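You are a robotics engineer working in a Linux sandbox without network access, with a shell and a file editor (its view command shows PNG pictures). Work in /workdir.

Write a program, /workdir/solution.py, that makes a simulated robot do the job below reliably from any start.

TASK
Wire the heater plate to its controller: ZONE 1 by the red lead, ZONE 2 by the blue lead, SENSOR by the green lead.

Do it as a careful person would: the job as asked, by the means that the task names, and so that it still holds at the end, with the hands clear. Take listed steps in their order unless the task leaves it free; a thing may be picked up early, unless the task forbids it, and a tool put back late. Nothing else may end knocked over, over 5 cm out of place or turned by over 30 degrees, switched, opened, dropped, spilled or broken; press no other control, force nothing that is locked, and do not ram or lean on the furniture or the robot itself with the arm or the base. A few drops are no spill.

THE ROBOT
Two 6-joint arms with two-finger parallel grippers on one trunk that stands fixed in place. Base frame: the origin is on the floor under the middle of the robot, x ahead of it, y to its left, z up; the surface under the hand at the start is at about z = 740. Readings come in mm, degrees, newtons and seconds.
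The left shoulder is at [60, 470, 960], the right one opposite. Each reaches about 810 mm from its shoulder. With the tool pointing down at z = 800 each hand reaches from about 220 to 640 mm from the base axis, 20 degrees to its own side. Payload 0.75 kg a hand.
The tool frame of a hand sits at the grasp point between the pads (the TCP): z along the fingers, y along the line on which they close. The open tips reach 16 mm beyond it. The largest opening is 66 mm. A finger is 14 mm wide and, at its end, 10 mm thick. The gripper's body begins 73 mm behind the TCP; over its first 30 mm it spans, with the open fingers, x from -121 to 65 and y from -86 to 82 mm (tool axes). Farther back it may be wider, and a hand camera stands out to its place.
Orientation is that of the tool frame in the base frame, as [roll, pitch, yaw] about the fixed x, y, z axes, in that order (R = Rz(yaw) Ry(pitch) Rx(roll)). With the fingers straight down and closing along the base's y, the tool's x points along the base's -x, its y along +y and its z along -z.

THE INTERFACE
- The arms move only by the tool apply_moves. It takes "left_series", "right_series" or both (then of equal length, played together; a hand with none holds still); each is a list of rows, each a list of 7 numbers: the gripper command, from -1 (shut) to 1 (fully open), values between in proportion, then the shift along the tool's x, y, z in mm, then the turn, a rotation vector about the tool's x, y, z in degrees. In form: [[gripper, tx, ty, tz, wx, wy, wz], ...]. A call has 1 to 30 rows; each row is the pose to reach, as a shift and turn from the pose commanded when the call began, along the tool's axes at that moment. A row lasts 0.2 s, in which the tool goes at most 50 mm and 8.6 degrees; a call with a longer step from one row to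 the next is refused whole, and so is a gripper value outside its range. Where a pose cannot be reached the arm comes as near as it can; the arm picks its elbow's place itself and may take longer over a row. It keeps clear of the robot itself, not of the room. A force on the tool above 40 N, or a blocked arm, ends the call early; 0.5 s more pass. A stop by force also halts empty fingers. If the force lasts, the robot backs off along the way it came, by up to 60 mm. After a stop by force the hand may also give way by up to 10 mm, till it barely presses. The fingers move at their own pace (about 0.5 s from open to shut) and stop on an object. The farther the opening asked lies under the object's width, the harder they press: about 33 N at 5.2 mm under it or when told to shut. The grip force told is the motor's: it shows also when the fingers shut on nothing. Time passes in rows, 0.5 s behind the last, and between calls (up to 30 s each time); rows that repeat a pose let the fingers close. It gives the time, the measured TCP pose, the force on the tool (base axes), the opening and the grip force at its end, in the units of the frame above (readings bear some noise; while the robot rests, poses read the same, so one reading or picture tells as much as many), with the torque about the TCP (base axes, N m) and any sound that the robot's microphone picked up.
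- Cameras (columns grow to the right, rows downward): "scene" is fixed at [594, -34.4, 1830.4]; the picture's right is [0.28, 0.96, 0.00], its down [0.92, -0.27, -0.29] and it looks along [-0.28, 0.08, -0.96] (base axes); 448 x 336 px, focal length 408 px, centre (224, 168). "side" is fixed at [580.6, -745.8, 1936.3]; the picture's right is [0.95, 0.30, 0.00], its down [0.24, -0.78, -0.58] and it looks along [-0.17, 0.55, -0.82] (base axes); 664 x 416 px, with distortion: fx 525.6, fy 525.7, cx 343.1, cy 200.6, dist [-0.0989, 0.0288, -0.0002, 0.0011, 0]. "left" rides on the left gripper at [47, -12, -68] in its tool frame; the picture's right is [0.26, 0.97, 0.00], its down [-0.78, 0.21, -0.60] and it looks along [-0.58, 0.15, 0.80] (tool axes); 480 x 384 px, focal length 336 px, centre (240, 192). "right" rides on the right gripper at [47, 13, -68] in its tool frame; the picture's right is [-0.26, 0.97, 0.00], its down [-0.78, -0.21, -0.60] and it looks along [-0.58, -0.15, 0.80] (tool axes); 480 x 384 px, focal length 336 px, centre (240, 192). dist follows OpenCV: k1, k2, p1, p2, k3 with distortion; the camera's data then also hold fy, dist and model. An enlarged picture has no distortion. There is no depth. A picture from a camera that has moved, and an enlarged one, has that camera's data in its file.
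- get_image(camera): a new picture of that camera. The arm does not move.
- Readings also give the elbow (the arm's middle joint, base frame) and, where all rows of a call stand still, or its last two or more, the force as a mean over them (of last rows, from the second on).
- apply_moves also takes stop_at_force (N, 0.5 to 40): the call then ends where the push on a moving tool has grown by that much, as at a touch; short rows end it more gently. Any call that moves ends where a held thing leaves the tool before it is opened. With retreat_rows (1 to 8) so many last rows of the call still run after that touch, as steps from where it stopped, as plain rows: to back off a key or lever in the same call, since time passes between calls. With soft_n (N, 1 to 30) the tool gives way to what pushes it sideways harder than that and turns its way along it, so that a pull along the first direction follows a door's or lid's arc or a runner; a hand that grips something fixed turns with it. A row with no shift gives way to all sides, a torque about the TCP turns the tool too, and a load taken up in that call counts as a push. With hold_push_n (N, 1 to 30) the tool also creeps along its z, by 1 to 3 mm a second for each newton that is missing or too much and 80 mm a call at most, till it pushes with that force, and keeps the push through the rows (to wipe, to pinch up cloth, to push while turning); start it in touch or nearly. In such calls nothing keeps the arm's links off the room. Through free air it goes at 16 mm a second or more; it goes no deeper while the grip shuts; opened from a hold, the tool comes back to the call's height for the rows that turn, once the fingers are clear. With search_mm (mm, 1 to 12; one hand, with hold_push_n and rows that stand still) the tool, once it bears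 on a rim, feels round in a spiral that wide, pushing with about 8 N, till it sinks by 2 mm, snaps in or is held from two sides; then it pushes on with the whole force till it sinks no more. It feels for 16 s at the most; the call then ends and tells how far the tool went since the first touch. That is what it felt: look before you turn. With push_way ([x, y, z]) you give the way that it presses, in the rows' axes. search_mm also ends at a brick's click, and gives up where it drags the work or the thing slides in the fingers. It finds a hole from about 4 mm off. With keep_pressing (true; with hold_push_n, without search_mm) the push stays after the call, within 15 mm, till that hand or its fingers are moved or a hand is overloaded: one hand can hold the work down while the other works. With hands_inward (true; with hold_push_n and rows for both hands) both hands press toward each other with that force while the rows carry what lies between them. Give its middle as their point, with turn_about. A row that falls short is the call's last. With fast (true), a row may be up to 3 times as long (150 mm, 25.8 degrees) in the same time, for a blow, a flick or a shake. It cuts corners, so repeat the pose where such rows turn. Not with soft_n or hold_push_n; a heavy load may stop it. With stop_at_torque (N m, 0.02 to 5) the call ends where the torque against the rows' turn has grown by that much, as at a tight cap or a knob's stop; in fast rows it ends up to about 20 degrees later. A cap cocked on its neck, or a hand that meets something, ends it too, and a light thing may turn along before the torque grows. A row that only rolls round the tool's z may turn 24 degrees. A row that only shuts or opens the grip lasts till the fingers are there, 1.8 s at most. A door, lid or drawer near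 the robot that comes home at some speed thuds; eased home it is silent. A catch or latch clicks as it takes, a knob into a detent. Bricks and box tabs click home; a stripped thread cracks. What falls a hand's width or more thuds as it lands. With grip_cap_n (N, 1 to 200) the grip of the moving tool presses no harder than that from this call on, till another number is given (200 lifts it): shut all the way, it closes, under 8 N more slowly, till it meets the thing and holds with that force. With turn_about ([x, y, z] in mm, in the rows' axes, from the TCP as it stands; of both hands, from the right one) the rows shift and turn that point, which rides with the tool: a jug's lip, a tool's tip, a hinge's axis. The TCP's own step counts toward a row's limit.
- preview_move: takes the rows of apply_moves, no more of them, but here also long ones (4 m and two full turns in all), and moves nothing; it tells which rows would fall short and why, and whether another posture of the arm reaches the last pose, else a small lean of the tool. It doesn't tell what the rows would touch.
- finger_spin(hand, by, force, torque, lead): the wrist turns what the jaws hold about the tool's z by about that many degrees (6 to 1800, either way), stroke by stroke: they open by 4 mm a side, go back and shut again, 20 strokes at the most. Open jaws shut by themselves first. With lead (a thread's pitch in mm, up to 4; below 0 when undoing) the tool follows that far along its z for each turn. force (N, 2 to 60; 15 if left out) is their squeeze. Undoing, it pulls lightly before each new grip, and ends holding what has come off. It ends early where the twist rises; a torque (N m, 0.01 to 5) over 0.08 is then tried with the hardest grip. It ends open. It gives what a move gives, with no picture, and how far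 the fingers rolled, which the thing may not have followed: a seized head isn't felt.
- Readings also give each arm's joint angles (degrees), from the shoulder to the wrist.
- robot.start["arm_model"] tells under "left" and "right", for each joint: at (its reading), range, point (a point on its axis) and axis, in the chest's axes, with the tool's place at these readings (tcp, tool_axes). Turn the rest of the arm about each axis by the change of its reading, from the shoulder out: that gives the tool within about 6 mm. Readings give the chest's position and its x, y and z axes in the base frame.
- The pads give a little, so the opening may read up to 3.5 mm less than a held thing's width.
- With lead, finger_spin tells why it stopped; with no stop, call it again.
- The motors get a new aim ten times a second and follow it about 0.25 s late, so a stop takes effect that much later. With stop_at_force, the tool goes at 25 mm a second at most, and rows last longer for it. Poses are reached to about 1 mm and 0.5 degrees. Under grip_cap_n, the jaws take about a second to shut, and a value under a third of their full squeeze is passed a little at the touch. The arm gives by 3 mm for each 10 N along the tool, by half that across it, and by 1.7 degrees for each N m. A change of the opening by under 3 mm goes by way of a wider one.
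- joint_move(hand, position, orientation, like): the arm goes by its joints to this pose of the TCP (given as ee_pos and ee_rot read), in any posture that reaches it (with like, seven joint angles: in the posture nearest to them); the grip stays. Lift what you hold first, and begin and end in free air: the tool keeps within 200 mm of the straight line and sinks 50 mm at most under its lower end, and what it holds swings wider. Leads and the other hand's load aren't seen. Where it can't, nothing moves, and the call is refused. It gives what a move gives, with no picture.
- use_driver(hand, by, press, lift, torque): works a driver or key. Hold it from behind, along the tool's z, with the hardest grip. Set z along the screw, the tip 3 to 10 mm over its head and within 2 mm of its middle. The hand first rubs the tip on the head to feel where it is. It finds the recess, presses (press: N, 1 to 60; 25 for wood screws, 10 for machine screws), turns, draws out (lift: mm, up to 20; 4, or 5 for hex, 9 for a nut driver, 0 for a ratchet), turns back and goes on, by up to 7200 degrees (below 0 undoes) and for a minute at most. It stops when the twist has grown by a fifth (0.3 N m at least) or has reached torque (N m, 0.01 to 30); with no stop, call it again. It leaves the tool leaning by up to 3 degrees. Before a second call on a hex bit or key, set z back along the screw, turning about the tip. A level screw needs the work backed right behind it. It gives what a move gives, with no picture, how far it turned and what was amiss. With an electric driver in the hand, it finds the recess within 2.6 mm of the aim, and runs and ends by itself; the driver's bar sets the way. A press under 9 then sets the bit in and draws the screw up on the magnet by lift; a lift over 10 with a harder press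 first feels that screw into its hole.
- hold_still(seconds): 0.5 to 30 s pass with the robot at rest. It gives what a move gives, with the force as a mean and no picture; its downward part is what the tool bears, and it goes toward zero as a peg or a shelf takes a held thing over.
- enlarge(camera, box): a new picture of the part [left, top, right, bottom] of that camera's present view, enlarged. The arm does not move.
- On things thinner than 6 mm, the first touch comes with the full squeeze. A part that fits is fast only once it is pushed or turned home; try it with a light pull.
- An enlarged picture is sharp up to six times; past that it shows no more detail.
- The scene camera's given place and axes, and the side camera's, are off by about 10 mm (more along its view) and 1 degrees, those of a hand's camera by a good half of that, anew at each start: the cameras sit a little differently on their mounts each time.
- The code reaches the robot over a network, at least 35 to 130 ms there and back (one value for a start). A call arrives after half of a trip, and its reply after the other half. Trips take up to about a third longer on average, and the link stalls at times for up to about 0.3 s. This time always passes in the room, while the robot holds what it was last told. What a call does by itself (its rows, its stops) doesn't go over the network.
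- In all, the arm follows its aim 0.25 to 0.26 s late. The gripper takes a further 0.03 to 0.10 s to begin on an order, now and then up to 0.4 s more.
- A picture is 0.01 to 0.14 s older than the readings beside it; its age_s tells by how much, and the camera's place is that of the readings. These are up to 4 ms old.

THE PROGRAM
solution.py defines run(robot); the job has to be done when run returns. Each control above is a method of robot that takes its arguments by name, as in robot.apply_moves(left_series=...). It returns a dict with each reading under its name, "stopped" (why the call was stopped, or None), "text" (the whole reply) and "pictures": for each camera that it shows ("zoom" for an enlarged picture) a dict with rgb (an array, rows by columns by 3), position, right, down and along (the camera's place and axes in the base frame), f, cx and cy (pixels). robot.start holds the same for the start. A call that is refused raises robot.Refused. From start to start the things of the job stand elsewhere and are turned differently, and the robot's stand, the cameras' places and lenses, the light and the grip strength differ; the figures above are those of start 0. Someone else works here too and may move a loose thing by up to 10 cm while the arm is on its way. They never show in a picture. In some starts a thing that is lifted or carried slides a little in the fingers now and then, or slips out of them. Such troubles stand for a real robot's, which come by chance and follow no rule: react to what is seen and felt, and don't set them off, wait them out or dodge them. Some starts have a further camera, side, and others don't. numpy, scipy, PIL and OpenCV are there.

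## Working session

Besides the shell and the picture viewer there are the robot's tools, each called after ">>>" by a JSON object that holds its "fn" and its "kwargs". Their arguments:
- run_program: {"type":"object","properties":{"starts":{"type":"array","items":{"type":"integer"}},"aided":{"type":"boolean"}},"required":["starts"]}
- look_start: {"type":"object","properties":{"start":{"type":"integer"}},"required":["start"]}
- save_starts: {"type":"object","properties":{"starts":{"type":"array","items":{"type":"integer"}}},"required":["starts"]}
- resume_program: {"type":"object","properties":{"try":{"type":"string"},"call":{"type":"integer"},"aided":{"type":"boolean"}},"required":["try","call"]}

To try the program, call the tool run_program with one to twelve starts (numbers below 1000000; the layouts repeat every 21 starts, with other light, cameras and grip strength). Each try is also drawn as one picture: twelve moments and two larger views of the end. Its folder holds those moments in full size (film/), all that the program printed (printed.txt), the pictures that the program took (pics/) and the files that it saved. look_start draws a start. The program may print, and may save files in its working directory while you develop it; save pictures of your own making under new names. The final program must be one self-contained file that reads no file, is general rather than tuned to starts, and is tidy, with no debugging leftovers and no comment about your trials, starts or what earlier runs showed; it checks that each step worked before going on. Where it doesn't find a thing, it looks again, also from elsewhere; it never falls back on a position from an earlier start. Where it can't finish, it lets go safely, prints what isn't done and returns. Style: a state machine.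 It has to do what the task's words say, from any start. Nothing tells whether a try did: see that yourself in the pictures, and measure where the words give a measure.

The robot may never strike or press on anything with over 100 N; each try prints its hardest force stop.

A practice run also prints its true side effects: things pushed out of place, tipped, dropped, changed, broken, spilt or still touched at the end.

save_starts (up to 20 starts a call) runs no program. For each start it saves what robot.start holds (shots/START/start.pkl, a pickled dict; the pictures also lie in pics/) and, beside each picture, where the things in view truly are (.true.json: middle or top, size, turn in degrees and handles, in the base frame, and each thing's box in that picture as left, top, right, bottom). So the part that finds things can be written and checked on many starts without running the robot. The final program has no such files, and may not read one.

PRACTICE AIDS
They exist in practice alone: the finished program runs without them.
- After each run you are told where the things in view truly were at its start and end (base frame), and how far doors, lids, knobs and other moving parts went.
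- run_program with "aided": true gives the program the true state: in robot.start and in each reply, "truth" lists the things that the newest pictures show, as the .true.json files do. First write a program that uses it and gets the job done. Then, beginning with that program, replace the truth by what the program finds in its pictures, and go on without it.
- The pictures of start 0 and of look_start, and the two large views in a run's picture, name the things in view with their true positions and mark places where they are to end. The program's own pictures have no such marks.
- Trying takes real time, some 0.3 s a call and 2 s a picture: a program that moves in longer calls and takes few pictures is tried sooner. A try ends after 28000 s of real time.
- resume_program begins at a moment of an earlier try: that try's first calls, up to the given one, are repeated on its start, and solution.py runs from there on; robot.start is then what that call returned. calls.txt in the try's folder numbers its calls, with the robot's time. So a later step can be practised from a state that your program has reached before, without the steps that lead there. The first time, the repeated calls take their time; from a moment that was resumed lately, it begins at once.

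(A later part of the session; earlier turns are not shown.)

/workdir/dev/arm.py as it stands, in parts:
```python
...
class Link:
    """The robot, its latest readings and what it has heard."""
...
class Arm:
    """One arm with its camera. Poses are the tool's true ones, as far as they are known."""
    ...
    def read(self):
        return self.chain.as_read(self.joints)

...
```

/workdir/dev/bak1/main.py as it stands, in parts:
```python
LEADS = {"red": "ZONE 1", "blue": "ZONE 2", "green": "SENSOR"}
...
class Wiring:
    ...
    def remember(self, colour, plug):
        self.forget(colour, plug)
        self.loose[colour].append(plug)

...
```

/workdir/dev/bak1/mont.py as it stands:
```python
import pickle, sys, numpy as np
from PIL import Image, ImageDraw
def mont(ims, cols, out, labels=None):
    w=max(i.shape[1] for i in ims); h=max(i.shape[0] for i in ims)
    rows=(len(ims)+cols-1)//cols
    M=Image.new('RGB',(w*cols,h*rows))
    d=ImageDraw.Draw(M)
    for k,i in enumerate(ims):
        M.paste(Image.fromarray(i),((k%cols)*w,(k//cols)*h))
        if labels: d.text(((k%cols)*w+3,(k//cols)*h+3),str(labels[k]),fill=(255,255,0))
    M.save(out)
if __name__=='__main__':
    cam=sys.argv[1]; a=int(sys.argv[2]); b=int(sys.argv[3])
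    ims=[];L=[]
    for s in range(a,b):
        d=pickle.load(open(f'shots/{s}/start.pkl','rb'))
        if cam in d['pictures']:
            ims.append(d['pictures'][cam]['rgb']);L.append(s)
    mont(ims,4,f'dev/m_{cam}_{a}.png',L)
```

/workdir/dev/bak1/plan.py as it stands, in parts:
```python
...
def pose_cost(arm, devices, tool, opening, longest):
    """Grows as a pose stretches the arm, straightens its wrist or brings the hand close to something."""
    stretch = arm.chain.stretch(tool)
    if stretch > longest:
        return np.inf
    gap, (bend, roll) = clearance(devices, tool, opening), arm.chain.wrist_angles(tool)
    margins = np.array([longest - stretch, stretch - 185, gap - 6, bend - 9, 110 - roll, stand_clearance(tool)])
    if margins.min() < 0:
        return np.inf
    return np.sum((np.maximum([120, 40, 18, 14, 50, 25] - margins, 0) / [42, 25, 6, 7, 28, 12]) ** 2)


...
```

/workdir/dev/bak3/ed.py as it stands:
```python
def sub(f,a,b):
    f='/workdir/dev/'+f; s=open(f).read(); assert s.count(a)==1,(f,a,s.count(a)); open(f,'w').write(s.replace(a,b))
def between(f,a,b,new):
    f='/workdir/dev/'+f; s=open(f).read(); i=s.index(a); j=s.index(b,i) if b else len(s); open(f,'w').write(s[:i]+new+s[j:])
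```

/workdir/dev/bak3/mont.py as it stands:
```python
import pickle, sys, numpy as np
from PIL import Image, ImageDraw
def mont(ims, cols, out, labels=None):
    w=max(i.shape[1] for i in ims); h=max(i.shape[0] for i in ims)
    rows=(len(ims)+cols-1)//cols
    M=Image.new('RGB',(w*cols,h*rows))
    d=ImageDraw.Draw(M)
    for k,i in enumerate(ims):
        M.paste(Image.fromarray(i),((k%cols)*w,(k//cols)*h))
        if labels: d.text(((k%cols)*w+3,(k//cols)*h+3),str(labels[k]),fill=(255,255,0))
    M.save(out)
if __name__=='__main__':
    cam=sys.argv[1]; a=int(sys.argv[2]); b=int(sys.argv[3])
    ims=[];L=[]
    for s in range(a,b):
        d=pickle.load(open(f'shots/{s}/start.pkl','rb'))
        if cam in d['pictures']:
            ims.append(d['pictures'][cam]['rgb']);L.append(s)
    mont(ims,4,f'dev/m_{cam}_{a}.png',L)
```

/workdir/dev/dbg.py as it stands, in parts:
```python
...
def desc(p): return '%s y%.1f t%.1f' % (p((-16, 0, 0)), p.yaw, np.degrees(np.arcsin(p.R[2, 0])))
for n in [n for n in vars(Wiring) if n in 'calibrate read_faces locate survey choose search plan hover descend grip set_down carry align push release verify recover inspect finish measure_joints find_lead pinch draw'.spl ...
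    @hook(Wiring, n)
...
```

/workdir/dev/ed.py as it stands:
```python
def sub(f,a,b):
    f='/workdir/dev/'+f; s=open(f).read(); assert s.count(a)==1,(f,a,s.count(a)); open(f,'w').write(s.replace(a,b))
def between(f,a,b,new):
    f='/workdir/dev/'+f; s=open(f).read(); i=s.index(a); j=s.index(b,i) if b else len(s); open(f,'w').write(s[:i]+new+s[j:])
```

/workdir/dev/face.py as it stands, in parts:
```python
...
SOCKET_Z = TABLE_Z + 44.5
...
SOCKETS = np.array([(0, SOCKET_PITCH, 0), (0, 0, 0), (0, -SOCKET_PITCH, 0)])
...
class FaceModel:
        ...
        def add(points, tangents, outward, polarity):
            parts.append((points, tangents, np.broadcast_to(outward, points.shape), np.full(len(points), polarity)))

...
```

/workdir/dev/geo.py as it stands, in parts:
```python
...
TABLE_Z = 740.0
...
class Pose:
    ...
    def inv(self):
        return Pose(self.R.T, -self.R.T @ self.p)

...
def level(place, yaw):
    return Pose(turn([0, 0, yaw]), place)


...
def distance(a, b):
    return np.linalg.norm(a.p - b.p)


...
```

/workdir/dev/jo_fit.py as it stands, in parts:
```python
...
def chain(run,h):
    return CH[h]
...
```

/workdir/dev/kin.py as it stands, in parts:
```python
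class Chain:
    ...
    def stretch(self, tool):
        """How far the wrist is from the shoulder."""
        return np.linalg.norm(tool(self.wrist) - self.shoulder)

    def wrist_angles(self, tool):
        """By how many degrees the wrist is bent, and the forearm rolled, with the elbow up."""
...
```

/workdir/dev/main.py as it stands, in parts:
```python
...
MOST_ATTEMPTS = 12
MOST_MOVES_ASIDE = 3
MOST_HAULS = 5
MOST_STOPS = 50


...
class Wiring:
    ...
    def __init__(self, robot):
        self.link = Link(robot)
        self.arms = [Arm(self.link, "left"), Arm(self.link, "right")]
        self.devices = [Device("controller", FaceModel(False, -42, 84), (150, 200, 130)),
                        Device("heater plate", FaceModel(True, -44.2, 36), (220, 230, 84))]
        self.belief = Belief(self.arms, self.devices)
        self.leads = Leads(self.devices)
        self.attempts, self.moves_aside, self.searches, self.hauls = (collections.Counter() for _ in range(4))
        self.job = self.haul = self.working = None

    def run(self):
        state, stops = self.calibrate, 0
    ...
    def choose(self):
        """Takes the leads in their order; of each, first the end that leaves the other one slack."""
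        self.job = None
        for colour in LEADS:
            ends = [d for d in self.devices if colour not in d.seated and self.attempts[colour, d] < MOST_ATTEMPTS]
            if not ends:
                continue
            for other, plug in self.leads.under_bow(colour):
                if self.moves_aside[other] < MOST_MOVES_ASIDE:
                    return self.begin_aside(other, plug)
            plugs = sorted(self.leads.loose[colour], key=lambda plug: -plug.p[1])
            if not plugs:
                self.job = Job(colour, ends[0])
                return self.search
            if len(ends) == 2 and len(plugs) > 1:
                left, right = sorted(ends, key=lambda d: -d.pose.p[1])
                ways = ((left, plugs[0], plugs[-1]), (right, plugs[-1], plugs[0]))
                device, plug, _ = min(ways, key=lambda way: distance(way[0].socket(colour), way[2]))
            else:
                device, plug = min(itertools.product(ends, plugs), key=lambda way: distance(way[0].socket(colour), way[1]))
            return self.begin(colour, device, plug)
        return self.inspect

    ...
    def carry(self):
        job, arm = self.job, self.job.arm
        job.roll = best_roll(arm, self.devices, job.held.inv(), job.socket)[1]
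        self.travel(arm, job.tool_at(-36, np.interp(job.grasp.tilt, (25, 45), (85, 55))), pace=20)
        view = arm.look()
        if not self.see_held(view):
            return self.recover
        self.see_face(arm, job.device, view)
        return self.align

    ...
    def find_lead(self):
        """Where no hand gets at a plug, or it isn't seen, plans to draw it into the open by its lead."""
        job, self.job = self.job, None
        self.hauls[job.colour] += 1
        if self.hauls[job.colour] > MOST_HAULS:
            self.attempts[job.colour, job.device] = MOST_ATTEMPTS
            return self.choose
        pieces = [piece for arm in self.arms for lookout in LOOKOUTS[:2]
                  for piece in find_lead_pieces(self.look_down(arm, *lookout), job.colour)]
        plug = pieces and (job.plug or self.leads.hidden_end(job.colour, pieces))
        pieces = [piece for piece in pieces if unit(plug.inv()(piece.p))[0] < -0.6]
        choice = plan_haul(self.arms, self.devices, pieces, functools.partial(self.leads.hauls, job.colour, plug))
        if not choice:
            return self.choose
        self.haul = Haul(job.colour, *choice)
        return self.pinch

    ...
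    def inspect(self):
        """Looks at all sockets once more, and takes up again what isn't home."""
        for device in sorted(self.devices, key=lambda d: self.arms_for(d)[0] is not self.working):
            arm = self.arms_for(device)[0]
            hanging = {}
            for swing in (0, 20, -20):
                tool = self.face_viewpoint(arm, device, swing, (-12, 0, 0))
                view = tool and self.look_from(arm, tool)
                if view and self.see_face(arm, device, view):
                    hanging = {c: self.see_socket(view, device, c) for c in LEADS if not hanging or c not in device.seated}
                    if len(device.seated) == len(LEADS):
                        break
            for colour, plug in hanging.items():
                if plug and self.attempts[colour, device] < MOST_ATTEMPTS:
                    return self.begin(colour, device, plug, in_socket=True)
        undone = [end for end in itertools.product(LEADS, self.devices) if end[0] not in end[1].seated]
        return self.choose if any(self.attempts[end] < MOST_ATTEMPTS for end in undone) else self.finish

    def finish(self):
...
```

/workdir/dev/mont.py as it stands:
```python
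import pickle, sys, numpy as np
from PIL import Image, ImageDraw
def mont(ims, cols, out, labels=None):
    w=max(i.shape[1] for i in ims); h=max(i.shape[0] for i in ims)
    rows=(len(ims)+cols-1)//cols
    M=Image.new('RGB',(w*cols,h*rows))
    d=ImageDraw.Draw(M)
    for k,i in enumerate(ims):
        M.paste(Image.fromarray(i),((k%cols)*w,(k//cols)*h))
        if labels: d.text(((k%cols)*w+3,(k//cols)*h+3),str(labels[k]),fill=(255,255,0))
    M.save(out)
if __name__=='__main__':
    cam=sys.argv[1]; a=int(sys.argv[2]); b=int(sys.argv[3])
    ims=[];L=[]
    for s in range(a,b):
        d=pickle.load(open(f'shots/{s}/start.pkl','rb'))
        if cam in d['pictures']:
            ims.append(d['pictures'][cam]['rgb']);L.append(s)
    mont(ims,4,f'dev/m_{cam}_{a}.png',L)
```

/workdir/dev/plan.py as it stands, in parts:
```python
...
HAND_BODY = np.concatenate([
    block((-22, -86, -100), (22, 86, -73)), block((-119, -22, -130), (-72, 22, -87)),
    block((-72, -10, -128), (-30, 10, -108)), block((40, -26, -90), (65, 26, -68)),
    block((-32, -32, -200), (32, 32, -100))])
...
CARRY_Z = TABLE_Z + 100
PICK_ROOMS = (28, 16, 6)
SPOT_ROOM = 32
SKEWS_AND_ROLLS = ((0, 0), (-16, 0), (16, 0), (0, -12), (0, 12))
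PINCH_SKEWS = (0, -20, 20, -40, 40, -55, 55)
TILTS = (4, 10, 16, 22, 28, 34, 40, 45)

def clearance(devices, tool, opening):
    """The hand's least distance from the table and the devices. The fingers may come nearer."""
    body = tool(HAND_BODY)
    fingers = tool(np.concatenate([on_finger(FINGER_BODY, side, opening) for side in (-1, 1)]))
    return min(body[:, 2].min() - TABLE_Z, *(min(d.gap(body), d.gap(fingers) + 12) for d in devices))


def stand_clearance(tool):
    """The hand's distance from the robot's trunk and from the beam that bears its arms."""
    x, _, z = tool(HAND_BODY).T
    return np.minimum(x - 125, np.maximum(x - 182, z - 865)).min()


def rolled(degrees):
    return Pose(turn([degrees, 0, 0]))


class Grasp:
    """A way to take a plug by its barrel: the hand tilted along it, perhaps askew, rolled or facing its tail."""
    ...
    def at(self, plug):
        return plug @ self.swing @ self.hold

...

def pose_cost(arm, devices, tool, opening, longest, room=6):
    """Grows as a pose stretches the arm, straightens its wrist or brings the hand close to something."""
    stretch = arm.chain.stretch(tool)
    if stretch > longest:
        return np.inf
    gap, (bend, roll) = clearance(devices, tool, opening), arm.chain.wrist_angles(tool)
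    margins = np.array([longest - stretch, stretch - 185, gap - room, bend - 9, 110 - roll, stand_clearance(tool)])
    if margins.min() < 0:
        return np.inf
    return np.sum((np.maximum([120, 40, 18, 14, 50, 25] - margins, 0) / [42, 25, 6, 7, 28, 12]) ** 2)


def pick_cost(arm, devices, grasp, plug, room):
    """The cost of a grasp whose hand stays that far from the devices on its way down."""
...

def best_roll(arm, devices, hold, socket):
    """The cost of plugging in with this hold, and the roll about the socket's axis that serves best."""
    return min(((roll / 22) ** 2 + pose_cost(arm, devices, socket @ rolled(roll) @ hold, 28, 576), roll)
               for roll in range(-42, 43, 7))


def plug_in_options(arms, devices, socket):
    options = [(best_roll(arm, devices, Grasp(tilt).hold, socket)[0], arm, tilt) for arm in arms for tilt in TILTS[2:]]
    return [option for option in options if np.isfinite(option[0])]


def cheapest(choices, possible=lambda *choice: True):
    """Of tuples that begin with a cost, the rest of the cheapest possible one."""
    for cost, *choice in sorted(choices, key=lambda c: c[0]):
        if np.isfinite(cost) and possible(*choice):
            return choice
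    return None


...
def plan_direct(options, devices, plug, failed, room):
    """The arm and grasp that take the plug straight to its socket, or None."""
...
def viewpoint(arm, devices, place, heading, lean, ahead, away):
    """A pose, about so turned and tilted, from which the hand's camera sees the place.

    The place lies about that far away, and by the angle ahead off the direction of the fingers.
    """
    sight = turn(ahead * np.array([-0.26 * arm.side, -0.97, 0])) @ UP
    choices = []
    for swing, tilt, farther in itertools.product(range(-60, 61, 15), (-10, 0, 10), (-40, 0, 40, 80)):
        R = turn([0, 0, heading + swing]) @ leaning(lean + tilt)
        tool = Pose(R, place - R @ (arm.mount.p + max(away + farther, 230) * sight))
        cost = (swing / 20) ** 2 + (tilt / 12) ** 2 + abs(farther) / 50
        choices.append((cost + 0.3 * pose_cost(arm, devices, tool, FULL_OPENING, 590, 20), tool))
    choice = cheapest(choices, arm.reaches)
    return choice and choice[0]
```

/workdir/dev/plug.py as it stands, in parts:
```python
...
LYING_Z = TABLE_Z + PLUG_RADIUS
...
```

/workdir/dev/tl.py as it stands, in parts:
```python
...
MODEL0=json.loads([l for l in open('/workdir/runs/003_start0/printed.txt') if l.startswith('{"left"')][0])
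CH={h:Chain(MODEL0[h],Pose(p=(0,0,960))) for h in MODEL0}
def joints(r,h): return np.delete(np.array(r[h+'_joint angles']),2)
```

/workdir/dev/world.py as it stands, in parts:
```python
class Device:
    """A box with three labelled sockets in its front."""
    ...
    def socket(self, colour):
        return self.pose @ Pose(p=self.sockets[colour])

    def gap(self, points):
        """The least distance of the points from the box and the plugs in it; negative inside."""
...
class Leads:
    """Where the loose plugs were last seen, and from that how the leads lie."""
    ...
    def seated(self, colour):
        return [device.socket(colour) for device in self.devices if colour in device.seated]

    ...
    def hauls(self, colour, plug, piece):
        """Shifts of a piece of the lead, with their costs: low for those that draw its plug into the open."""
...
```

```bash
cd /workdir/dev; cat > t33.py <<'E'
from tl import *
import time
for f in ('arm','world','plan'): exec(compile(open(f'{f}.py').read(),f,'exec'))
class RB: pass
def setup(s,c,h,seatC=(),seatH=(),offL=0,offR=0):
    r=RB(); r.start=pickle.load(open(f'/workdir/shots/{s}/start.pkl','rb')); r.start['arm_model']=MODEL0; link=Link(r)
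    arms=[Arm(link,'left'),Arm(link,'right')]
    arms[0].chain.offsets+=offL; arms[1].chain.offsets+=offR
    C=Device('c',None,(150,200,130)); H=Device('h',None,(220,230,84)); D=[C,H]
    C.sockets=dict(zip(('red','blue','green'),SOCKETS)); H.sockets=dict(zip(('blue','green','red'),SOCKETS)); C.seated,H.seated=set(seatC),set(seatH)
    C.pose=level((*c[:2],SOCKET_Z),c[2]); H.pose=level((*h[:2],SOCKET_Z),h[2])
    return arms,D
def margins(arm,D,tool):
    return dict(D=round(arm.chain.stretch(tool)),gap=round(clearance(D,tool,28)),bend=round(arm.chain.wrist_angles(tool)[0]),roll=round(arm.chain.wrist_angles(tool)[1]),st=round(stand_clearance(tool)))
if __name__=='__main__':
  for s,c,h in ((35,(549.6,277.5,-16.3),(600.6,5.3,-18.5)),(26,(560.5,268.7,19.4),(591.8,-19.3,-29.8))):
    arms,D=setup(s,c,h,('red',),('red',))
    so=D[1].socket('blue'); print(s,so.p,[(round(c,1),a.name,t) for c,a,t in plug_in_options(arms,D,so)])
    for arm in arms:
        for tilt in (16,22,28,34,40,45):
            out=[]
            for roll in range(-56,57,7):
                m=margins(arm,D,so@rolled(roll)@Grasp(tilt).hold)
                if m['D']<600 and m['gap']>-5 and m['bend']>5: out.append((roll,m['D'],m['gap'],m['bend'],m['roll']))
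            print(arm.name,tilt,out)
E
python3 t33.py
```

```text
35 [620.59  65.04 784.5 ] [(np.float64(9.3), 'left', 40), (np.float64(8.5), 'left', 45)]
left 16 []
left 22 []
left 28 [(7, 591, 4, 56, 20)]
left 34 [(7, 572, 3, 44, 27), (14, 581, 12, 50, 33), (21, 590, 22, 57, 38)]
left 40 [(7, 555, 2, 35, 37), (14, 564, 10, 41, 43), (21, 573, 19, 48, 47), (28, 581, 23, 54, 51), (35, 591, 10, 60, 54)]
left 45 [(7, 543, 1, 29, 50), (14, 551, 8, 35, 53), (21, 559, 17, 42, 57), (28, 567, 23, 47, 60), (35, 576, 11, 53, 62), (42, 585, 6, 59, 65), (49, 593, 9, 64, 68)]
right 16 [(56, 596, -3, 18, 28)]
right 22 [(56, 591, -1, 12, 4)]
right 28 [(56, 589, -2, 11, 36)]
right 34 [(56, 590, 2, 16, 61)]
right 40 [(56, 595, 2, 23, 70)]
right 45 []
26 [623.11  35.37 784.5 ] [(np.float64(6.9), 'left', 40), (np.float64(5.5), 'left', 45)]
left 16 []
left 22 []
left 28 [(-28, 591, -2, 50, 32), (-21, 592, 1, 49, 23), (-14, 594, 6, 50, 13), (-7, 596, 12, 52, 3), (0, 599, 21, 55, 5)]
left 34 [(-21, 573, -1, 36, 26), (-14, 575, 4, 36, 14), (-7, 577, 11, 38, 3), (0, 580, 20, 40, 8), (7, 584, 24, 43, 18), (14, 589, 24, 47, 26), (21, 594, 23, 52, 34)]
left 40 [(-35, 556, -4, 30, 60), (-28, 555, -2, 27, 48), (-21, 556, 2, 25, 33), (-14, 557, 6, 24, 17), (-7, 560, 12, 25, 0), (0, 563, 20, 28, 14), (7, 566, 24, 32, 25), (14, 571, 24, 36, 35), (21, 576, 24, 41, 42), (28, 581, 23, 45, 49), (35, 587, 10, 50, 54), (42, 594, 0, 55, 59)]
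left 45 [(-21, 543, -2, 17, 43), (-14, 544, 3, 15, 20), (-7, 547, 11, 16, 3), (0, 550, 20, 19, 22), (7, 553, 24, 23, 36), (14, 557, 24, 28, 45), (21, 562, 23, 33, 53), (28, 567, 23, 38, 58), (35, 573, 11, 43, 63), (42, 579, 6, 48, 68), (49, 585, 9, 53, 72), (56, 591, -1, 57, 76)]
right 16 [(56, 578, -3, 9, 13)]
right 22 [(49, 590, -4, 23, 29), (56, 578, -1, 12, 52)]
right 28 [(56, 581, -2, 19, 67)]
right 34 [(56, 587, 2, 27, 72)]
right 40 [(56, 595, 2, 35, 72)]
right 45 []
```

```bash
cd /workdir/dev; cat > t34.py <<'E'
from t33 import *
for t in TILTS:
    tool=Grasp(t).at(level((350,100,LYING_Z),0)); print(t, round(tool(HAND_BODY)[:,2].min()-TABLE_Z,1), round(stand_clearance(tool)))
for s,c,h,plug in ((35,(549.6,277.5,-16.3),(600.6,5.3,-18.5),(390,-186,-50)),(26,(560.5,268.7,19.4),(591.8,-19.3,-29.8),(410,-290,-57))):
    arms,D=setup(s,c,h,('red',),('red',))
    for tilt in (40,45):
      for room in (32,28,16,6):
        ok=[(x,y,yaw) for x in range(290,471,30) for y in range(-390,481,30) for yaw in (-55,-28,0,28,55) if np.isfinite(pick_cost(arms[0],D,Grasp(tilt),level((x,y,LYING_Z),yaw),room))]
        print(s,tilt,room,len(ok),sorted(ok,key=lambda o:o[1])[:6])
E
python3 t34.py
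```

```text
4 82.3 82
10 75.2 72
16 67.3 62
22 58.7 51
28 49.5 39
34 39.8 26
40 29.7 12
45 21.0 -1
35 40 32 0 []
35 40 28 183 [(380, -180, -55), (410, -180, -55), (380, -150, -55), (410, -150, -55), (410, -150, -28), (440, -150, -55)]
35 40 16 188 [(380, -180, -55), (410, -180, -55), (380, -150, -55), (410, -150, -55), (410, -150, -28), (440, -150, -55)]
35 40 6 190 [(380, -180, -55), (410, -180, -55), (380, -150, -55), (410, -150, -55), (410, -150, -28), (440, -150, -55)]
35 45 32 0 []
35 45 28 0 []
35 45 16 167 [(380, -210, -55), (380, -180, -55), (410, -180, -55), (440, -180, -55), (410, -150, -28), (440, -150, -28)]
35 45 6 167 [(380, -210, -55), (380, -180, -55), (410, -180, -55), (440, -180, -55), (410, -150, -28), (440, -150, -28)]
26 40 32 0 []
26 40 28 182 [(380, -180, -55), (410, -180, -55), (380, -150, -55), (410, -150, -55), (410, -150, -28), (440, -150, -55)]
26 40 16 188 [(380, -180, -55), (410, -180, -55), (380, -150, -55), (410, -150, -55), (410, -150, -28), (440, -150, -55)]
26 40 6 190 [(380, -180, -55), (410, -180, -55), (380, -150, -55), (410, -150, -55), (410, -150, -28), (440, -150, -55)]
26 45 32 0 []
26 45 28 0 []
26 45 16 166 [(380, -210, -55), (380, -180, -55), (410, -180, -55), (440, -180, -55), (410, -150, -28), (440, -150, -28)]
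26 45 6 168 [(380, -210, -55), (380, -180, -55), (410, -180, -55), (440, -180, -55), (410, -150, -28), (440, -150, -28)]
```

```bash
cd /workdir/dev; cat lay.py; python3 -c "
import pickle; d=pickle.load(open('lay.pkl','rb')); print(type(d), len(d)); 
for k in (d if isinstance(d,dict) else range(len(d))): print(k, d[k])
" | cut -c1-260 | head -45
```

```text
from tl import *
M={'left':FaceModel(False,-42,84),'right':FaceModel(True,-44.2,36)}
name={'left':'heat controller','right':'heater plate'}
lay={s:{'plugs':{}} for s in range(21)}
for s in range(40):
    for f in glob.glob(f'/workdir/shots/{s}/pics/*.true.json'):
        for t in json.load(open(f))['things']:
            if 'heat' in t['name']:
                p=level((*t['centre'][:2],SOCKET_Z),t['yaw']+90)@Pose(p=(-t['size'][1]/2,0,0)); lay[s%21][t['name']]=(p.p,p.yaw,True)
            elif 'plug' in t['name']:
                p=level(t['centre'],t['yaw']+90)@Pose(p=(16,0,0)); lay[s%21]['plugs'][t['name'].split()[0],'left' if t['yaw']>-90 else 'right']=(p.p,p.yaw)
p=level((689,-97,SOCKET_Z),-3)@Pose(p=(-110,0,0)); lay[0]['heater plate']=(p.p,p.yaw,True)
for s in range(21):
    for h in name:
        if name[h] in lay[s]: continue
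        E=[]
        for k in (s,s+21):
            if k>=40: continue
            d=pickle.load(open(f'/workdir/shots/{k}/start.pkl','rb')); P=d['pictures'][h]; tool=toolpose(d,h); m,q=calibrate_mount([P],tool.inv()@campose(P),66)
            v=View(P,tool@m); v.hidden=finger_mask(v,tool,66); f=find_face(v,M[h])[0]
            fix=level(f.p,f.yaw).R@f.R.T; E.append(np.r_[tool.p+fix@(f.p-tool.p),f.yaw])
        E=np.mean(E,0); lay[s][name[h]]=(np.r_[E[:2],SOCKET_Z],E[3],False)
pickle.dump(lay,open('lay.pkl','wb'))
<class 'dict'> 21
0 {'plugs': {('red', 'left'): (array([541.50943681, 400.11453393, 749.        ]), np.float64(43.99999999999999)), ('red', 'right'): (array([ 483.94708646, -167.26460116,  749.        ]), np.float64(-56.0)), ('blue', 'left'): (array([352.49694446, 358.07535328,
1 {'plugs': {('red', 'left'): (array([603.07535328, 313.49694446, 749.        ]), np.float64(40.99999999999999)), ('red', 'right'): (array([ 514.2406092 , -249.71467681,  749.        ]), np.float64(-59.00000000000001)), ('blue', 'left'): (array([410.70165923, 
2 {'plugs': {('red', 'left'): (array([462.62904037, 268.77816816, 749.        ]), np.float64(53.0)), ('red', 'right'): (array([ 489.91197376, -301.70165923,  749.        ]), np.float64(-46.99999999999999)), ('blue', 'left'): (array([386.28460175, 335.25671109,
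3 {'plugs': {('red', 'left'): (array([463.62904037, 395.77816816, 749.        ]), np.float64(53.0)), ('red', 'right'): (array([ 490.91197376, -173.70165923,  749.        ]), np.float64(-46.99999999999999)), ('blue', 'left'): (array([469.89031721, 292.7060897 ,
4 {'plugs': {('red', 'left'): (array([456.06912626, 297.43433538, 750.        ]), np.float64(51.0)), ('red', 'right'): (array([ 468.49694446, -272.07535328,  749.        ]), np.float64(-49.00000000000001)), ('blue', 'left'): (array([447.47870823, 375.56876954,
5 {'plugs': {('red', 'left'): (array([294.511545  , 499.12716149, 749.        ]), np.float64(62.0)), ('red', 'right'): (array([416.60817206, -57.85058361, 749.        ]), np.float64(-38.0)), ('blue', 'left'): (array([477.70165923, 276.91197376, 749.        ]),
6 {'plugs': {('red', 'left'): (array([465.49694446, 454.07535328, 749.        ]), np.float64(49.00000000000001)), ('red', 'right'): (array([ 458.06912626, -116.43433538,  749.        ]), np.float64(-51.0)), ('blue', 'left'): (array([453.70165923, 312.91197376,
7 {'plugs': {('red', 'left'): (array([461.17722298, 327.10643271, 749.        ]), np.float64(55.0)), ('red', 'right'): (array([ 507.3137085, -240.3137085,  749.       ]), np.float64(-45.00000000000001)), ('blue', 'left'): (array([322.85058361, 439.60817206, 74
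8 {'plugs': {('red', 'left'): (array([589.25671109, 329.28460175, 749.        ]), np.float64(40.0)), ('red', 'right'): (array([ 489.        , -231.85640646,  749.        ]), np.float64(-59.99999999999999)), ('blue', 'left'): (array([382.40456404, 307.94427191,
9 {'plugs': {('red', 'left'): (array([460.2406092 , 230.71467681, 749.        ]), np.float64(59.00000000000001)), ('red', 'right'): (array([ 545.07535328, -331.49694446,  749.        ]), np.float64(-40.99999999999999)), ('blue', 'left'): (array([386.28460175, 
10 {'plugs': {('red', 'left'): (array([464.94708646, 198.26460116, 749.        ]), np.float64(56.0)), ('red', 'right'): (array([ 525.50943681, -369.11453393,  749.        ]), np.float64(-43.99999999999999)), ('blue', 'left'): (array([383.11453393, 389.50943681
11 {'plugs': {('red', 'left'): (array([474.7060897 , 414.89031721, 749.        ]), np.float64(48.00000000000001)), ('red', 'right'): (array([ 455.85058361, -155.60817206,  749.        ]), np.float64(-52.0)), ('blue', 'left'): (array([437.28460175, 335.25671109
12 {'plugs': {('red', 'left'): (array([541.11453393, 503.50943681, 749.        ]), np.float64(46.0)), ('red', 'right'): (array([504.40456404, -65.94427191, 749.        ]), np.float64(-53.99999999999999)), ('blue', 'left'): (array([483.47870823, 427.56876954, 7
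13 {'plugs': {('red', 'left'): (array([441.3137085, 434.3137085, 749.       ]), np.float64(45.00000000000001)), ('red', 'right'): (array([ 391.17722298, -134.10643271,  749.        ]), np.float64(-55.0)), ('blue', 'left'): (array([296.62904037, 470.77816816, 7
14 {'plugs': {('red', 'left'): (array([344.75695392, 460.99391531, 749.        ]), np.float64(61.0)), ('red', 'right'): (array([454.43433538, -99.06912626, 749.        ]), np.float64(-39.0)), ('blue', 'left'): (array([387.28460175, 385.25671109, 749.        ])
15 {'plugs': {('red', 'left'): (array([552.28460175, 358.25671109, 749.        ]), np.float64(50.00000000000001)), ('red', 'right'): (array([ 551.28460175, -212.25671109,  749.        ]), np.float64(-50.00000000000001)), ('blue', 'left'): (array([437.28460175,
16 {'plugs': {('red', 'left'): (array([421.62904037, 286.77816816, 749.        ]), np.float64(53.0)), ('red', 'right'): (array([ 452.91197376, -282.70165923,  749.        ]), np.float64(-46.99999999999999)), ('blue', 'left'): (array([490.62904037, 147.77816816
17 {'plugs': {('red', 'left'): (array([354.        , 462.85640646, 749.        ]), np.float64(59.99999999999999)), ('red', 'right'): (array([451.25671109, -99.28460175, 749.        ]), np.float64(-40.0)), ('blue', 'left'): (array([442.2406092 , 215.71467681, 7
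18 {'plugs': {('red', 'left'): (array([458.07535328, 401.49694446, 749.        ]), np.float64(40.99999999999999)), ('red', 'right'): (array([ 374.2406092 , -162.71467681,  749.        ]), np.float64(-59.00000000000001)), ('blue', 'left'): (array([451.49694446,
19 {'plugs': {('red', 'left'): (array([392.17722298, 439.10643271, 749.        ]), np.float64(55.0)), ('red', 'right'): (array([ 445.3137085, -128.3137085,  749.       ]), np.float64(-45.00000000000001)), ('blue', 'left'): (array([387.28460175, 335.25671109, 7
20 {'plugs': {('red', 'left'): (array([432.11453393, 359.50943681, 749.        ]), np.float64(46.0)), ('red', 'right'): (array([ 388.40456404, -208.94427191,  749.        ]), np.float64(-53.99999999999999)), ('blue', 'left'): (array([474.3137085, 257.3137085, 
```

```bash
cd /workdir/dev; python3 - <<'E'
from ed import *
sub('plan.py','''PICK_ROOMS = (28, 16, 6)
SPOT_ROOM = 32
''','''PICK_ROOMS = (22, 10, 0)
SPOT_ROOM = 26
''')
sub('plan.py','''def clearance(devices, tool, opening):
    """The hand's least distance from the table and the devices. The fingers may come nearer."""
''','''def clearance(devices, tool, opening, room=0):
    """The hand's least distance from the table, and from that room round the devices. The fingers may come nearer."""
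''')
sub('plan.py','''*(min(d.gap(body), d.gap(fingers) + 12) for d in devices))''','''*(min(d.gap(body), d.gap(fingers) + 12) - room for d in devices))''')
sub('plan.py','''longest, room=6):''','''longest, room=0):''')
sub('plan.py','''clearance(devices, tool, opening), arm.chain.wrist_angles(tool)''','''clearance(devices, tool, opening, room), arm.chain.wrist_angles(tool)''')
sub('plan.py','''gap - room, bend''','''gap - 6, bend''')
sub('plan.py','''FULL_OPENING, 590, 20)''','''FULL_OPENING, 590, 14)''')
E
grep -n "room\|ROOM" plan.py main.py
cat > t35.py <<'E'
from t33 import *
lay=pickle.load(open('lay.pkl','rb'))
rng=np.random.default_rng(int(sys.argv[1]))
for s in range(21):
    l=lay[s]; j=lambda p:(p[0][0]+rng.normal()*5,p[0][1]+rng.normal()*5,p[1]+rng.normal())
    sd=np.array([0.5,0.3,0.3,3,1,2])
    arms,D=setup(s,j(l['heat controller']),j(l['heater plate']),offL=rng.normal(size=6)*sd,offR=rng.normal(size=6)*sd)
    LD=Leads(D); out=[]
    for (c,side),(p,yaw) in l['plugs'].items(): LD.remember(c,level(p,yaw))
    for c in LEADS:
        for d,side in zip(D,('left','right')):
            so=d.socket(c); opts=plug_in_options(arms,D,so)
            if (c,side) not in l['plugs']: out.append('?'); d.seated.add(c); continue
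            plug=level(*l['plugs'][c,side]); ch=None
            for room in PICK_ROOMS:
                ch=plan_direct(opts,D,plug,[],room)
                if ch: break
            nsp=sum(any(np.isfinite(pick_cost(a,D,Grasp(t),level((x,y,LYING_Z),yaw),SPOT_ROOM)) for _,a,t in opts) for x in (320,380,440) for y in range(-360,481,120) for yaw in (-28,0,28))
            out.append('%s%s:%d/%.0f%s%d'%(c[0],'CH'[side=='right'],len(opts),min([o[0] for o in opts]+[99]),'d' if ch else '-',nsp))
            d.seated.add(c)
    print(s,' '.join(out),flush=True)
E
(python3 t35.py 0 > /tmp/a0.txt &  python3 t35.py 1 > /tmp/a1.txt; wait); cat /tmp/a0.txt /tmp/a1.txt
```

```text
plan.py:22:PICK_ROOMS = (22, 10, 0)
plan.py:23:SPOT_ROOM = 26
plan.py:29:def clearance(devices, tool, opening, room=0):
plan.py:30:    """The hand's least distance from the table, and from that room round the devices. The fingers may come nearer."""
plan.py:33:    return min(body[:, 2].min() - TABLE_Z, *(min(d.gap(body), d.gap(fingers) + 12) - room for d in devices))
plan.py:71:def pose_cost(arm, devices, tool, opening, longest, room=0):
plan.py:76:    gap, (bend, roll) = clearance(devices, tool, opening, room), arm.chain.wrist_angles(tool)
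plan.py:83:def pick_cost(arm, devices, grasp, plug, room):
plan.py:88:            cost += pose_cost(arm, devices, tool @ Pose(p=share * HOVER.p), opening, 596, room) / 3
plan.py:111:def pick_choices(arms_and_grasps, devices, plug, failed, room):
plan.py:113:    choices = [(pick_cost(arm, devices, grasp, plug, room), arm, grasp) for arm, grasp in arms_and_grasps
plan.py:118:def plan_direct(options, devices, plug, failed, room):
plan.py:123:        choices += [(onward + cost, arm, grasp) for cost, _, grasp in pick_choices(grasps, devices, plug, failed, room)]
plan.py:127:def plan_relay(arms, options, devices, plug, failed, room, spots):
plan.py:130:    picks = pick_choices(itertools.product(arms, grasps), devices, plug, failed, room)
plan.py:135:        onward = min(cost + pick_cost(arm, devices, grasp, spot, SPOT_ROOM) for cost, arm, grasp in ways_on)
plan.py:148:        picks = pick_choices(itertools.product(arms, grasps), devices, piece, [], PICK_ROOMS[1])[:2]
plan.py:156:    return pose_cost(arm, devices, tool, PICK_OPENING, 590, SPOT_ROOM)
main.py:284:        for room in np.add(PICK_ROOMS, 15 * job.bumps):
main.py:285:            choice = (not job.aside and plan_direct(options, self.devices, job.plug, job.failed, room)
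main.py:286:                      or plan_relay(self.arms, options, self.devices, job.plug, job.failed, room, spots))
0 rC:6/0d38 rH:6/0d35 bC:6/0d38 bH:7/4d39 gC:8/0d48 gH:6/1d35
1 rC:6/0-40 rH:6/0d35 bC:6/0d40 bH:6/2d35 gC:11/1d57 gH:6/0d35
2 rC:6/0d39 rH:11/0d54 bC:6/0d38 bH:12/1d56 gC:6/0d35 gH:12/0d53
3 rC:6/0d39 rH:6/0d35 bC:6/0d38 bH:12/2d60 gC:6/0-38 gH:8/1d50
4 rC:6/0d38 rH:6/0d35 bC:6/0d38 bH:6/1d35 gC:9/0d48 gH:6/0d35
5 rC:6/0d39 rH:9/4d47 bC:6/0d39 bH:3/5-20 gC:6/0d39 gH:9/6d47
6 rC:6/0d38 rH:12/0d60 bC:6/0d38 bH:12/1d60 gC:6/0d37 gH:12/1d59
7 rC:6/0d38 rH:11/0d54 bC:6/0d37 bH:12/1d55 gC:6/0d34 gH:12/0d52
8 rC:6/1d40 rH:6/0d35 bC:9/3d51 bH:6/0d35 gC:7/8d38 gH:6/0d35
9 rC:6/0d39 rH:6/0-34 bC:8/0d41 bH:12/0d56 gC:9/2d43 gH:10/0d42
10 rC:6/0d39 rH:6/0d35 bC:6/0d39 bH:12/1d58 gC:6/1d37 gH:12/0d55
11 rC:6/0d39 rH:6/2d35 bC:6/0d39 bH:5/8d24 gC:6/0d39 gH:6/4d35
12 rC:6/0d39 rH:6/4d34 bC:6/0d39 bH:3/8-20 gC:6/0d39 gH:5/9d28
13 rC:6/0d38 rH:6/0d35 bC:6/0d38 bH:10/0d60 gC:6/0d38 gH:6/0d35
14 rC:6/0d40 rH:9/4d47 bC:6/0d40 bH:2/10-8 gC:6/0d40 gH:10/6d50
15 rC:6/0d40 rH:6/1d35 bC:6/0d40 bH:8/6d40 gC:6/0d40 gH:6/2d35
16 rC:6/0d40 rH:6/0d35 bC:9/1d51 bH:6/0d35 gC:11/3d57 gH:6/0d35
17 rC:6/0d40 rH:9/0d47 bC:6/0d40 bH:12/2d61 gC:6/0d40 gH:12/0d60
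18 rC:6/0d40 rH:6/0d35 bC:6/0d40 bH:8/2d40 gC:6/0d40 gH:6/0d35
19 rC:6/0d39 rH:8/0d40 bC:6/0d39 bH:12/4d61 gC:6/0d39 gH:11/2-56
20 rC:6/0d39 rH:6/0d35 bC:6/0d39 bH:6/3d35 gC:11/0d55 gH:8/1d40
0 rC:6/0d38 rH:6/0d35 bC:6/0d38 bH:8/4d40 gC:8/0d43 gH:8/1d40
1 rC:6/0-40 rH:6/0d35 bC:6/0d40 bH:6/2d35 gC:12/1d62 gH:6/0d35
2 rC:6/0d40 rH:12/0d62 bC:6/0d39 bH:12/1d57 gC:6/0d36 gH:12/0d54
3 rC:6/0d39 rH:6/0d35 bC:6/0d39 bH:12/2d61 gC:6/0-39 gH:8/1d50
4 rC:6/0d38 rH:6/0d35 bC:6/0d38 bH:6/1d35 gC:10/0d49 gH:6/0d35
5 rC:6/0d39 rH:9/4d47 bC:6/0d39 bH:3/6-20 gC:6/0d39 gH:8/5d47
6 rC:6/0d39 rH:12/0d59 bC:6/0d39 bH:12/1d59 gC:6/0d38 gH:12/1d58
7 rC:6/0d39 rH:11/0d55 bC:6/0d38 bH:12/1d56 gC:6/0d35 gH:12/0d53
8 rC:6/1d40 rH:6/0d35 bC:9/3d51 bH:6/0d35 gC:6/8d28 gH:6/0d35
9 rC:6/0d39 rH:6/0d34 bC:7/0d41 bH:12/0d56 gC:10/2d44 gH:11/0d47
10 rC:6/0d40 rH:7/0d40 bC:6/0d40 bH:12/2d61 gC:6/0d40 gH:12/0d61
11 rC:6/0d40 rH:6/2d35 bC:6/0d40 bH:3/9d19 gC:6/0d40 gH:6/5d35
12 rC:6/0d39 rH:6/3d35 bC:6/0d39 bH:4/7-23 gC:6/0d39 gH:8/7d40
13 rC:6/0d38 rH:6/0d35 bC:6/0d38 bH:11/1d60 gC:6/0d38 gH:6/1d35
14 rC:6/0d40 rH:9/4d47 bC:6/0d40 bH:2/9-8 gC:6/0d40 gH:10/6d50
15 rC:6/0d40 rH:6/1d35 bC:6/0d40 bH:5/7d29 gC:6/0d40 gH:6/3d35
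16 rC:6/0d39 rH:6/0d35 bC:9/1d50 bH:6/0d35 gC:11/3d56 gH:6/0d35
17 rC:6/0d40 rH:6/0d35 bC:6/0d40 bH:12/2d61 gC:6/0d40 gH:12/0d60
18 rC:6/0d40 rH:6/0d35 bC:6/0d40 bH:8/2d40 gC:6/0d40 gH:6/0d35
19 rC:6/0d38 rH:8/1d40 bC:6/0d38 bH:11/4d54 gC:6/0d38 gH:10/3-50
20 rC:6/0d38 rH:6/0d35 bC:6/0d38 bH:8/3d40 gC:11/1d54 gH:9/1d46
```

```bash
cd /workdir/dev; python3 - <<'E'
from ed import *
between('plan.py','def best_roll','def cheapest','''def best_roll(arm, devices, hold, socket):
    """The cost of plugging in with this hold, and the roll about the socket's axis that serves best."""
    return min(((roll / 22) ** 2 + strain + pose_cost(arm, devices, socket @ rolled(roll) @ hold, 28, longest), roll)
               for roll in range(-42, 43, 7) for longest, strain in ((576, 0), (594, 15)))


def plug_in_options(arms, devices, socket):
    """The arms and tilts that serve the socket nearly best, with their costs."""
    options = [(best_roll(arm, devices, Grasp(tilt).hold, socket)[0], arm, tilt) for arm in arms for tilt in TILTS[2:]]
    return [option for option in options if option[0] < min(cost for cost, _, _ in options) + 10]


''')
sub('main.py','''        job.roll = best_roll(arm, self.devices, job.held.inv(), job.socket)[1]
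''','''        cost, job.roll = best_roll(arm, self.devices, job.held.inv(), job.socket)
        if np.isinf(cost):
            return self.set_down
''')
sub('main.py','''        self.hauls[job.colour] += 1
        if self.hauls[job.colour] > MOST_HAULS:
''','''        self.hauls[job.colour, job.device] += 1
        if self.hauls[job.colour, job.device] > MOST_HAULS:
''')
sub('main.py','''                device, plug, _ = min(ways, key=lambda way: distance(way[0].socket(colour), way[2]))
''','''                device, plug, _ = min(ways, key=lambda way: (self.hauls[colour, way[0]] // 3,
                                                             distance(way[0].socket(colour), way[2])))
''')
sub('main.py','''        return self.choose if any(self.attempts[end] < MOST_ATTEMPTS for end in undone) else self.finish
''','''        if any(self.attempts[end] < MOST_ATTEMPTS for end in undone):
            return self.choose
        return self.start_over if undone and self.rounds < MOST_ROUNDS else self.finish

    def start_over(self):
        """Gives the ends that were given up another round, with the leads as they lie now."""
        self.rounds += 1
        for counter in (self.attempts, self.moves_aside, self.hauls):
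            counter.clear()
        return self.survey
''')
sub('main.py','''        self.job = self.haul = self.working = None
''','''        self.job = self.haul = self.working = None
        self.rounds = 1
''')
sub('main.py','''MOST_HAULS = 5
''','''MOST_HAULS = 5
MOST_ROUNDS = 2
''')
sub('dbg.py','find_lead pinch draw','find_lead pinch draw start_over')
E
cat ../runs/022_start26/log.txt | sed -E 's/ +/ /g; s/\[ /[/g' | grep -E "PINCH|haul|heard|pinched|RECOVER|loose" | cut -c1-160 | sed -n '/PINCH/,$p' | head -50
```

```text
PINCH 268s call 180
 haul blue right [28 0 0 0] [381.2 -228.5 749.5] y112.2 t0.0 [76.9 -16.9 10.4] opening 66.2 tool [278.6 -119.8 1093.9]
 pinched 21.2 [1.4, 0.3, -0.4] [379.7, -218.7, 759.2] time_s: 300.1 | left_ee_pos: [297.1, 374.7, 995.7] | left_ee_rot: [-176.6, -1.5, -176.0] | left_wrist_forc
 heard None stopped in row 15 (right hand): the force on the tool passed its limit at 40 N (the readin
RECOVER 300s call 189
 #61 loose {'b': [(402, -268, -61)], 'g': [(279, -188, -73)]}
 #62 loose {'g': [(280, -185, -72)]}
 #63 loose {}
 #64 loose {'b': [(326, 318, 82)], 'g': [(333, 381, 64)]}
PINCH 338s call 211
 haul blue right [28 0 0 0] [385. -235. 749.5] y116.6 t0.0 [78.1 -16.3 10.4] opening 66.0 tool [277.8 -122.1 1093.2]
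 pinched 4.3 [-2.2, -2.2, 9.0] [379.4, -221.1, 758.0] time_s: 366.1 | left_ee_pos: [299.6, 372.4, 994.5] | left_ee_rot: [-176.8, -1.6, -176.1] | left_wrist_forc
 haul blue right [28 0 0 0] [385. -235. 749.5] y116.6 t0.0 [78.1 -16.3 10.4] opening 4.4 tool [373.7 -217.8 785.4]
 #71 loose {'b': [(481, -262, -42)], 'g': [(278, -193, -73)]}
 #72 loose {'b': [(483, -260, -42)], 'g': [(279, -190, -73)]}
 #73 loose {}
 #74 loose {'b': [(345, 300, 72)], 'g': [(332, 380, 69)]}
PINCH 408s call 243
 haul blue right [28 0 0 0] [438.9 -222.1 749.5] y-45.4 t0.0 [-66.4 -32. 10.4] opening 66.2 tool [277.9 -123.3 1093.6]
 pinched 17.9 [-4.1, -3.7, 1.0] [430.6, -220.7, 756.3] time_s: 432.5 | left_ee_pos: [298.6, 374.4, 995.6] | left_ee_rot: [-176.6, -1.5, -176.2] | left_wrist_for
 heard None stopped in row 15 (right hand): the force on the tool passed its limit at 40 N (the readin
RECOVER 432s call 251
 #81 loose {'b': [(482, -262, -40)], 'g': [(278, -193, -74)]}
 #82 loose {'b': [(483, -260, -39)], 'g': [(278, -190, -73)]}
 #83 loose {}
 #84 loose {'b': [(344, 300, 73)], 'g': [(332, 380, 69)]}
PINCH 468s call 273
 haul blue right [28 0 0 0] [436.5 -222.7 749.5] y-43.3 t0.0 [-79. -11.5 10.4] opening 65.7 tool [278.5 -123.2 1093.4]
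 pinched 4.4 [-12.3, -9.2, 10.9] [427.2, -221.1, 755.9] time_s: 489.7 | left_ee_pos: [299.5, 374.5, 997.6] | left_ee_rot: [-176.4, -1.7, -175.8] | left_wrist_fo
 haul blue right [28 0 0 0] [436.5 -222.7 749.5] y-43.3 t0.0 [-79. -11.5 10.4] opening 4.4 tool [428.9 -217.2 783.3]
 #91 loose {'b': [(416, -287, -32)], 'g': [(276, -196, -74)]}
 #92 loose {'b': [(416, -284, -32)], 'g': [(276, -193, -74)]}
 #93 loose {'b': [(358, 275, 73)]}
 #94 loose {'g': [(330, 381, 72)]}
PINCH 528s call 304
 haul blue right [28 0 0 0] [374.6 -264.5 749.5] y133.2 t0.0 [66.1 -58.3 10.4] opening 65.8 tool [278.8 -119.3 1083.2]
 pinched 4.2 [-1.7, -1.4, 10.1] [365.5, -251.2, 758.9] time_s: 560.3 | left_ee_pos: [298.3, 375.2, 995.5] | left_ee_rot: [-176.6, -1.5, -175.9] | left_wrist_for
 haul blue right [28 0 0 0] [374.6 -264.5 749.5] y133.2 t0.0 [66.1 -58.3 10.4] opening 4.2 tool [361.5 -249.7 786.6]
 #101 loose {'b': [(466, -339, -30)], 'g': [(270, -197, -75)]}
 #102 loose {'b': [(468, -338, -30)], 'g': [(272, -195, -75)]}
 #103 loose {'b': [(373, 216, 66)]}
 #104 loose {'g': [(326, 381, 74)]}
 #105 loose {'b': [(373, 218, 67)], 'g': [(326, 382, 75)]}
 heard snap 
 #119 loose {'g': [(273, -187, -92)]}
 heard snap 
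 #129 loose {'g': [(277, 478, 93)]}
 heard None stopped in row 1 (left hand): the force on the tool passed its limit at 40 N (the readings
 heard snap 
```

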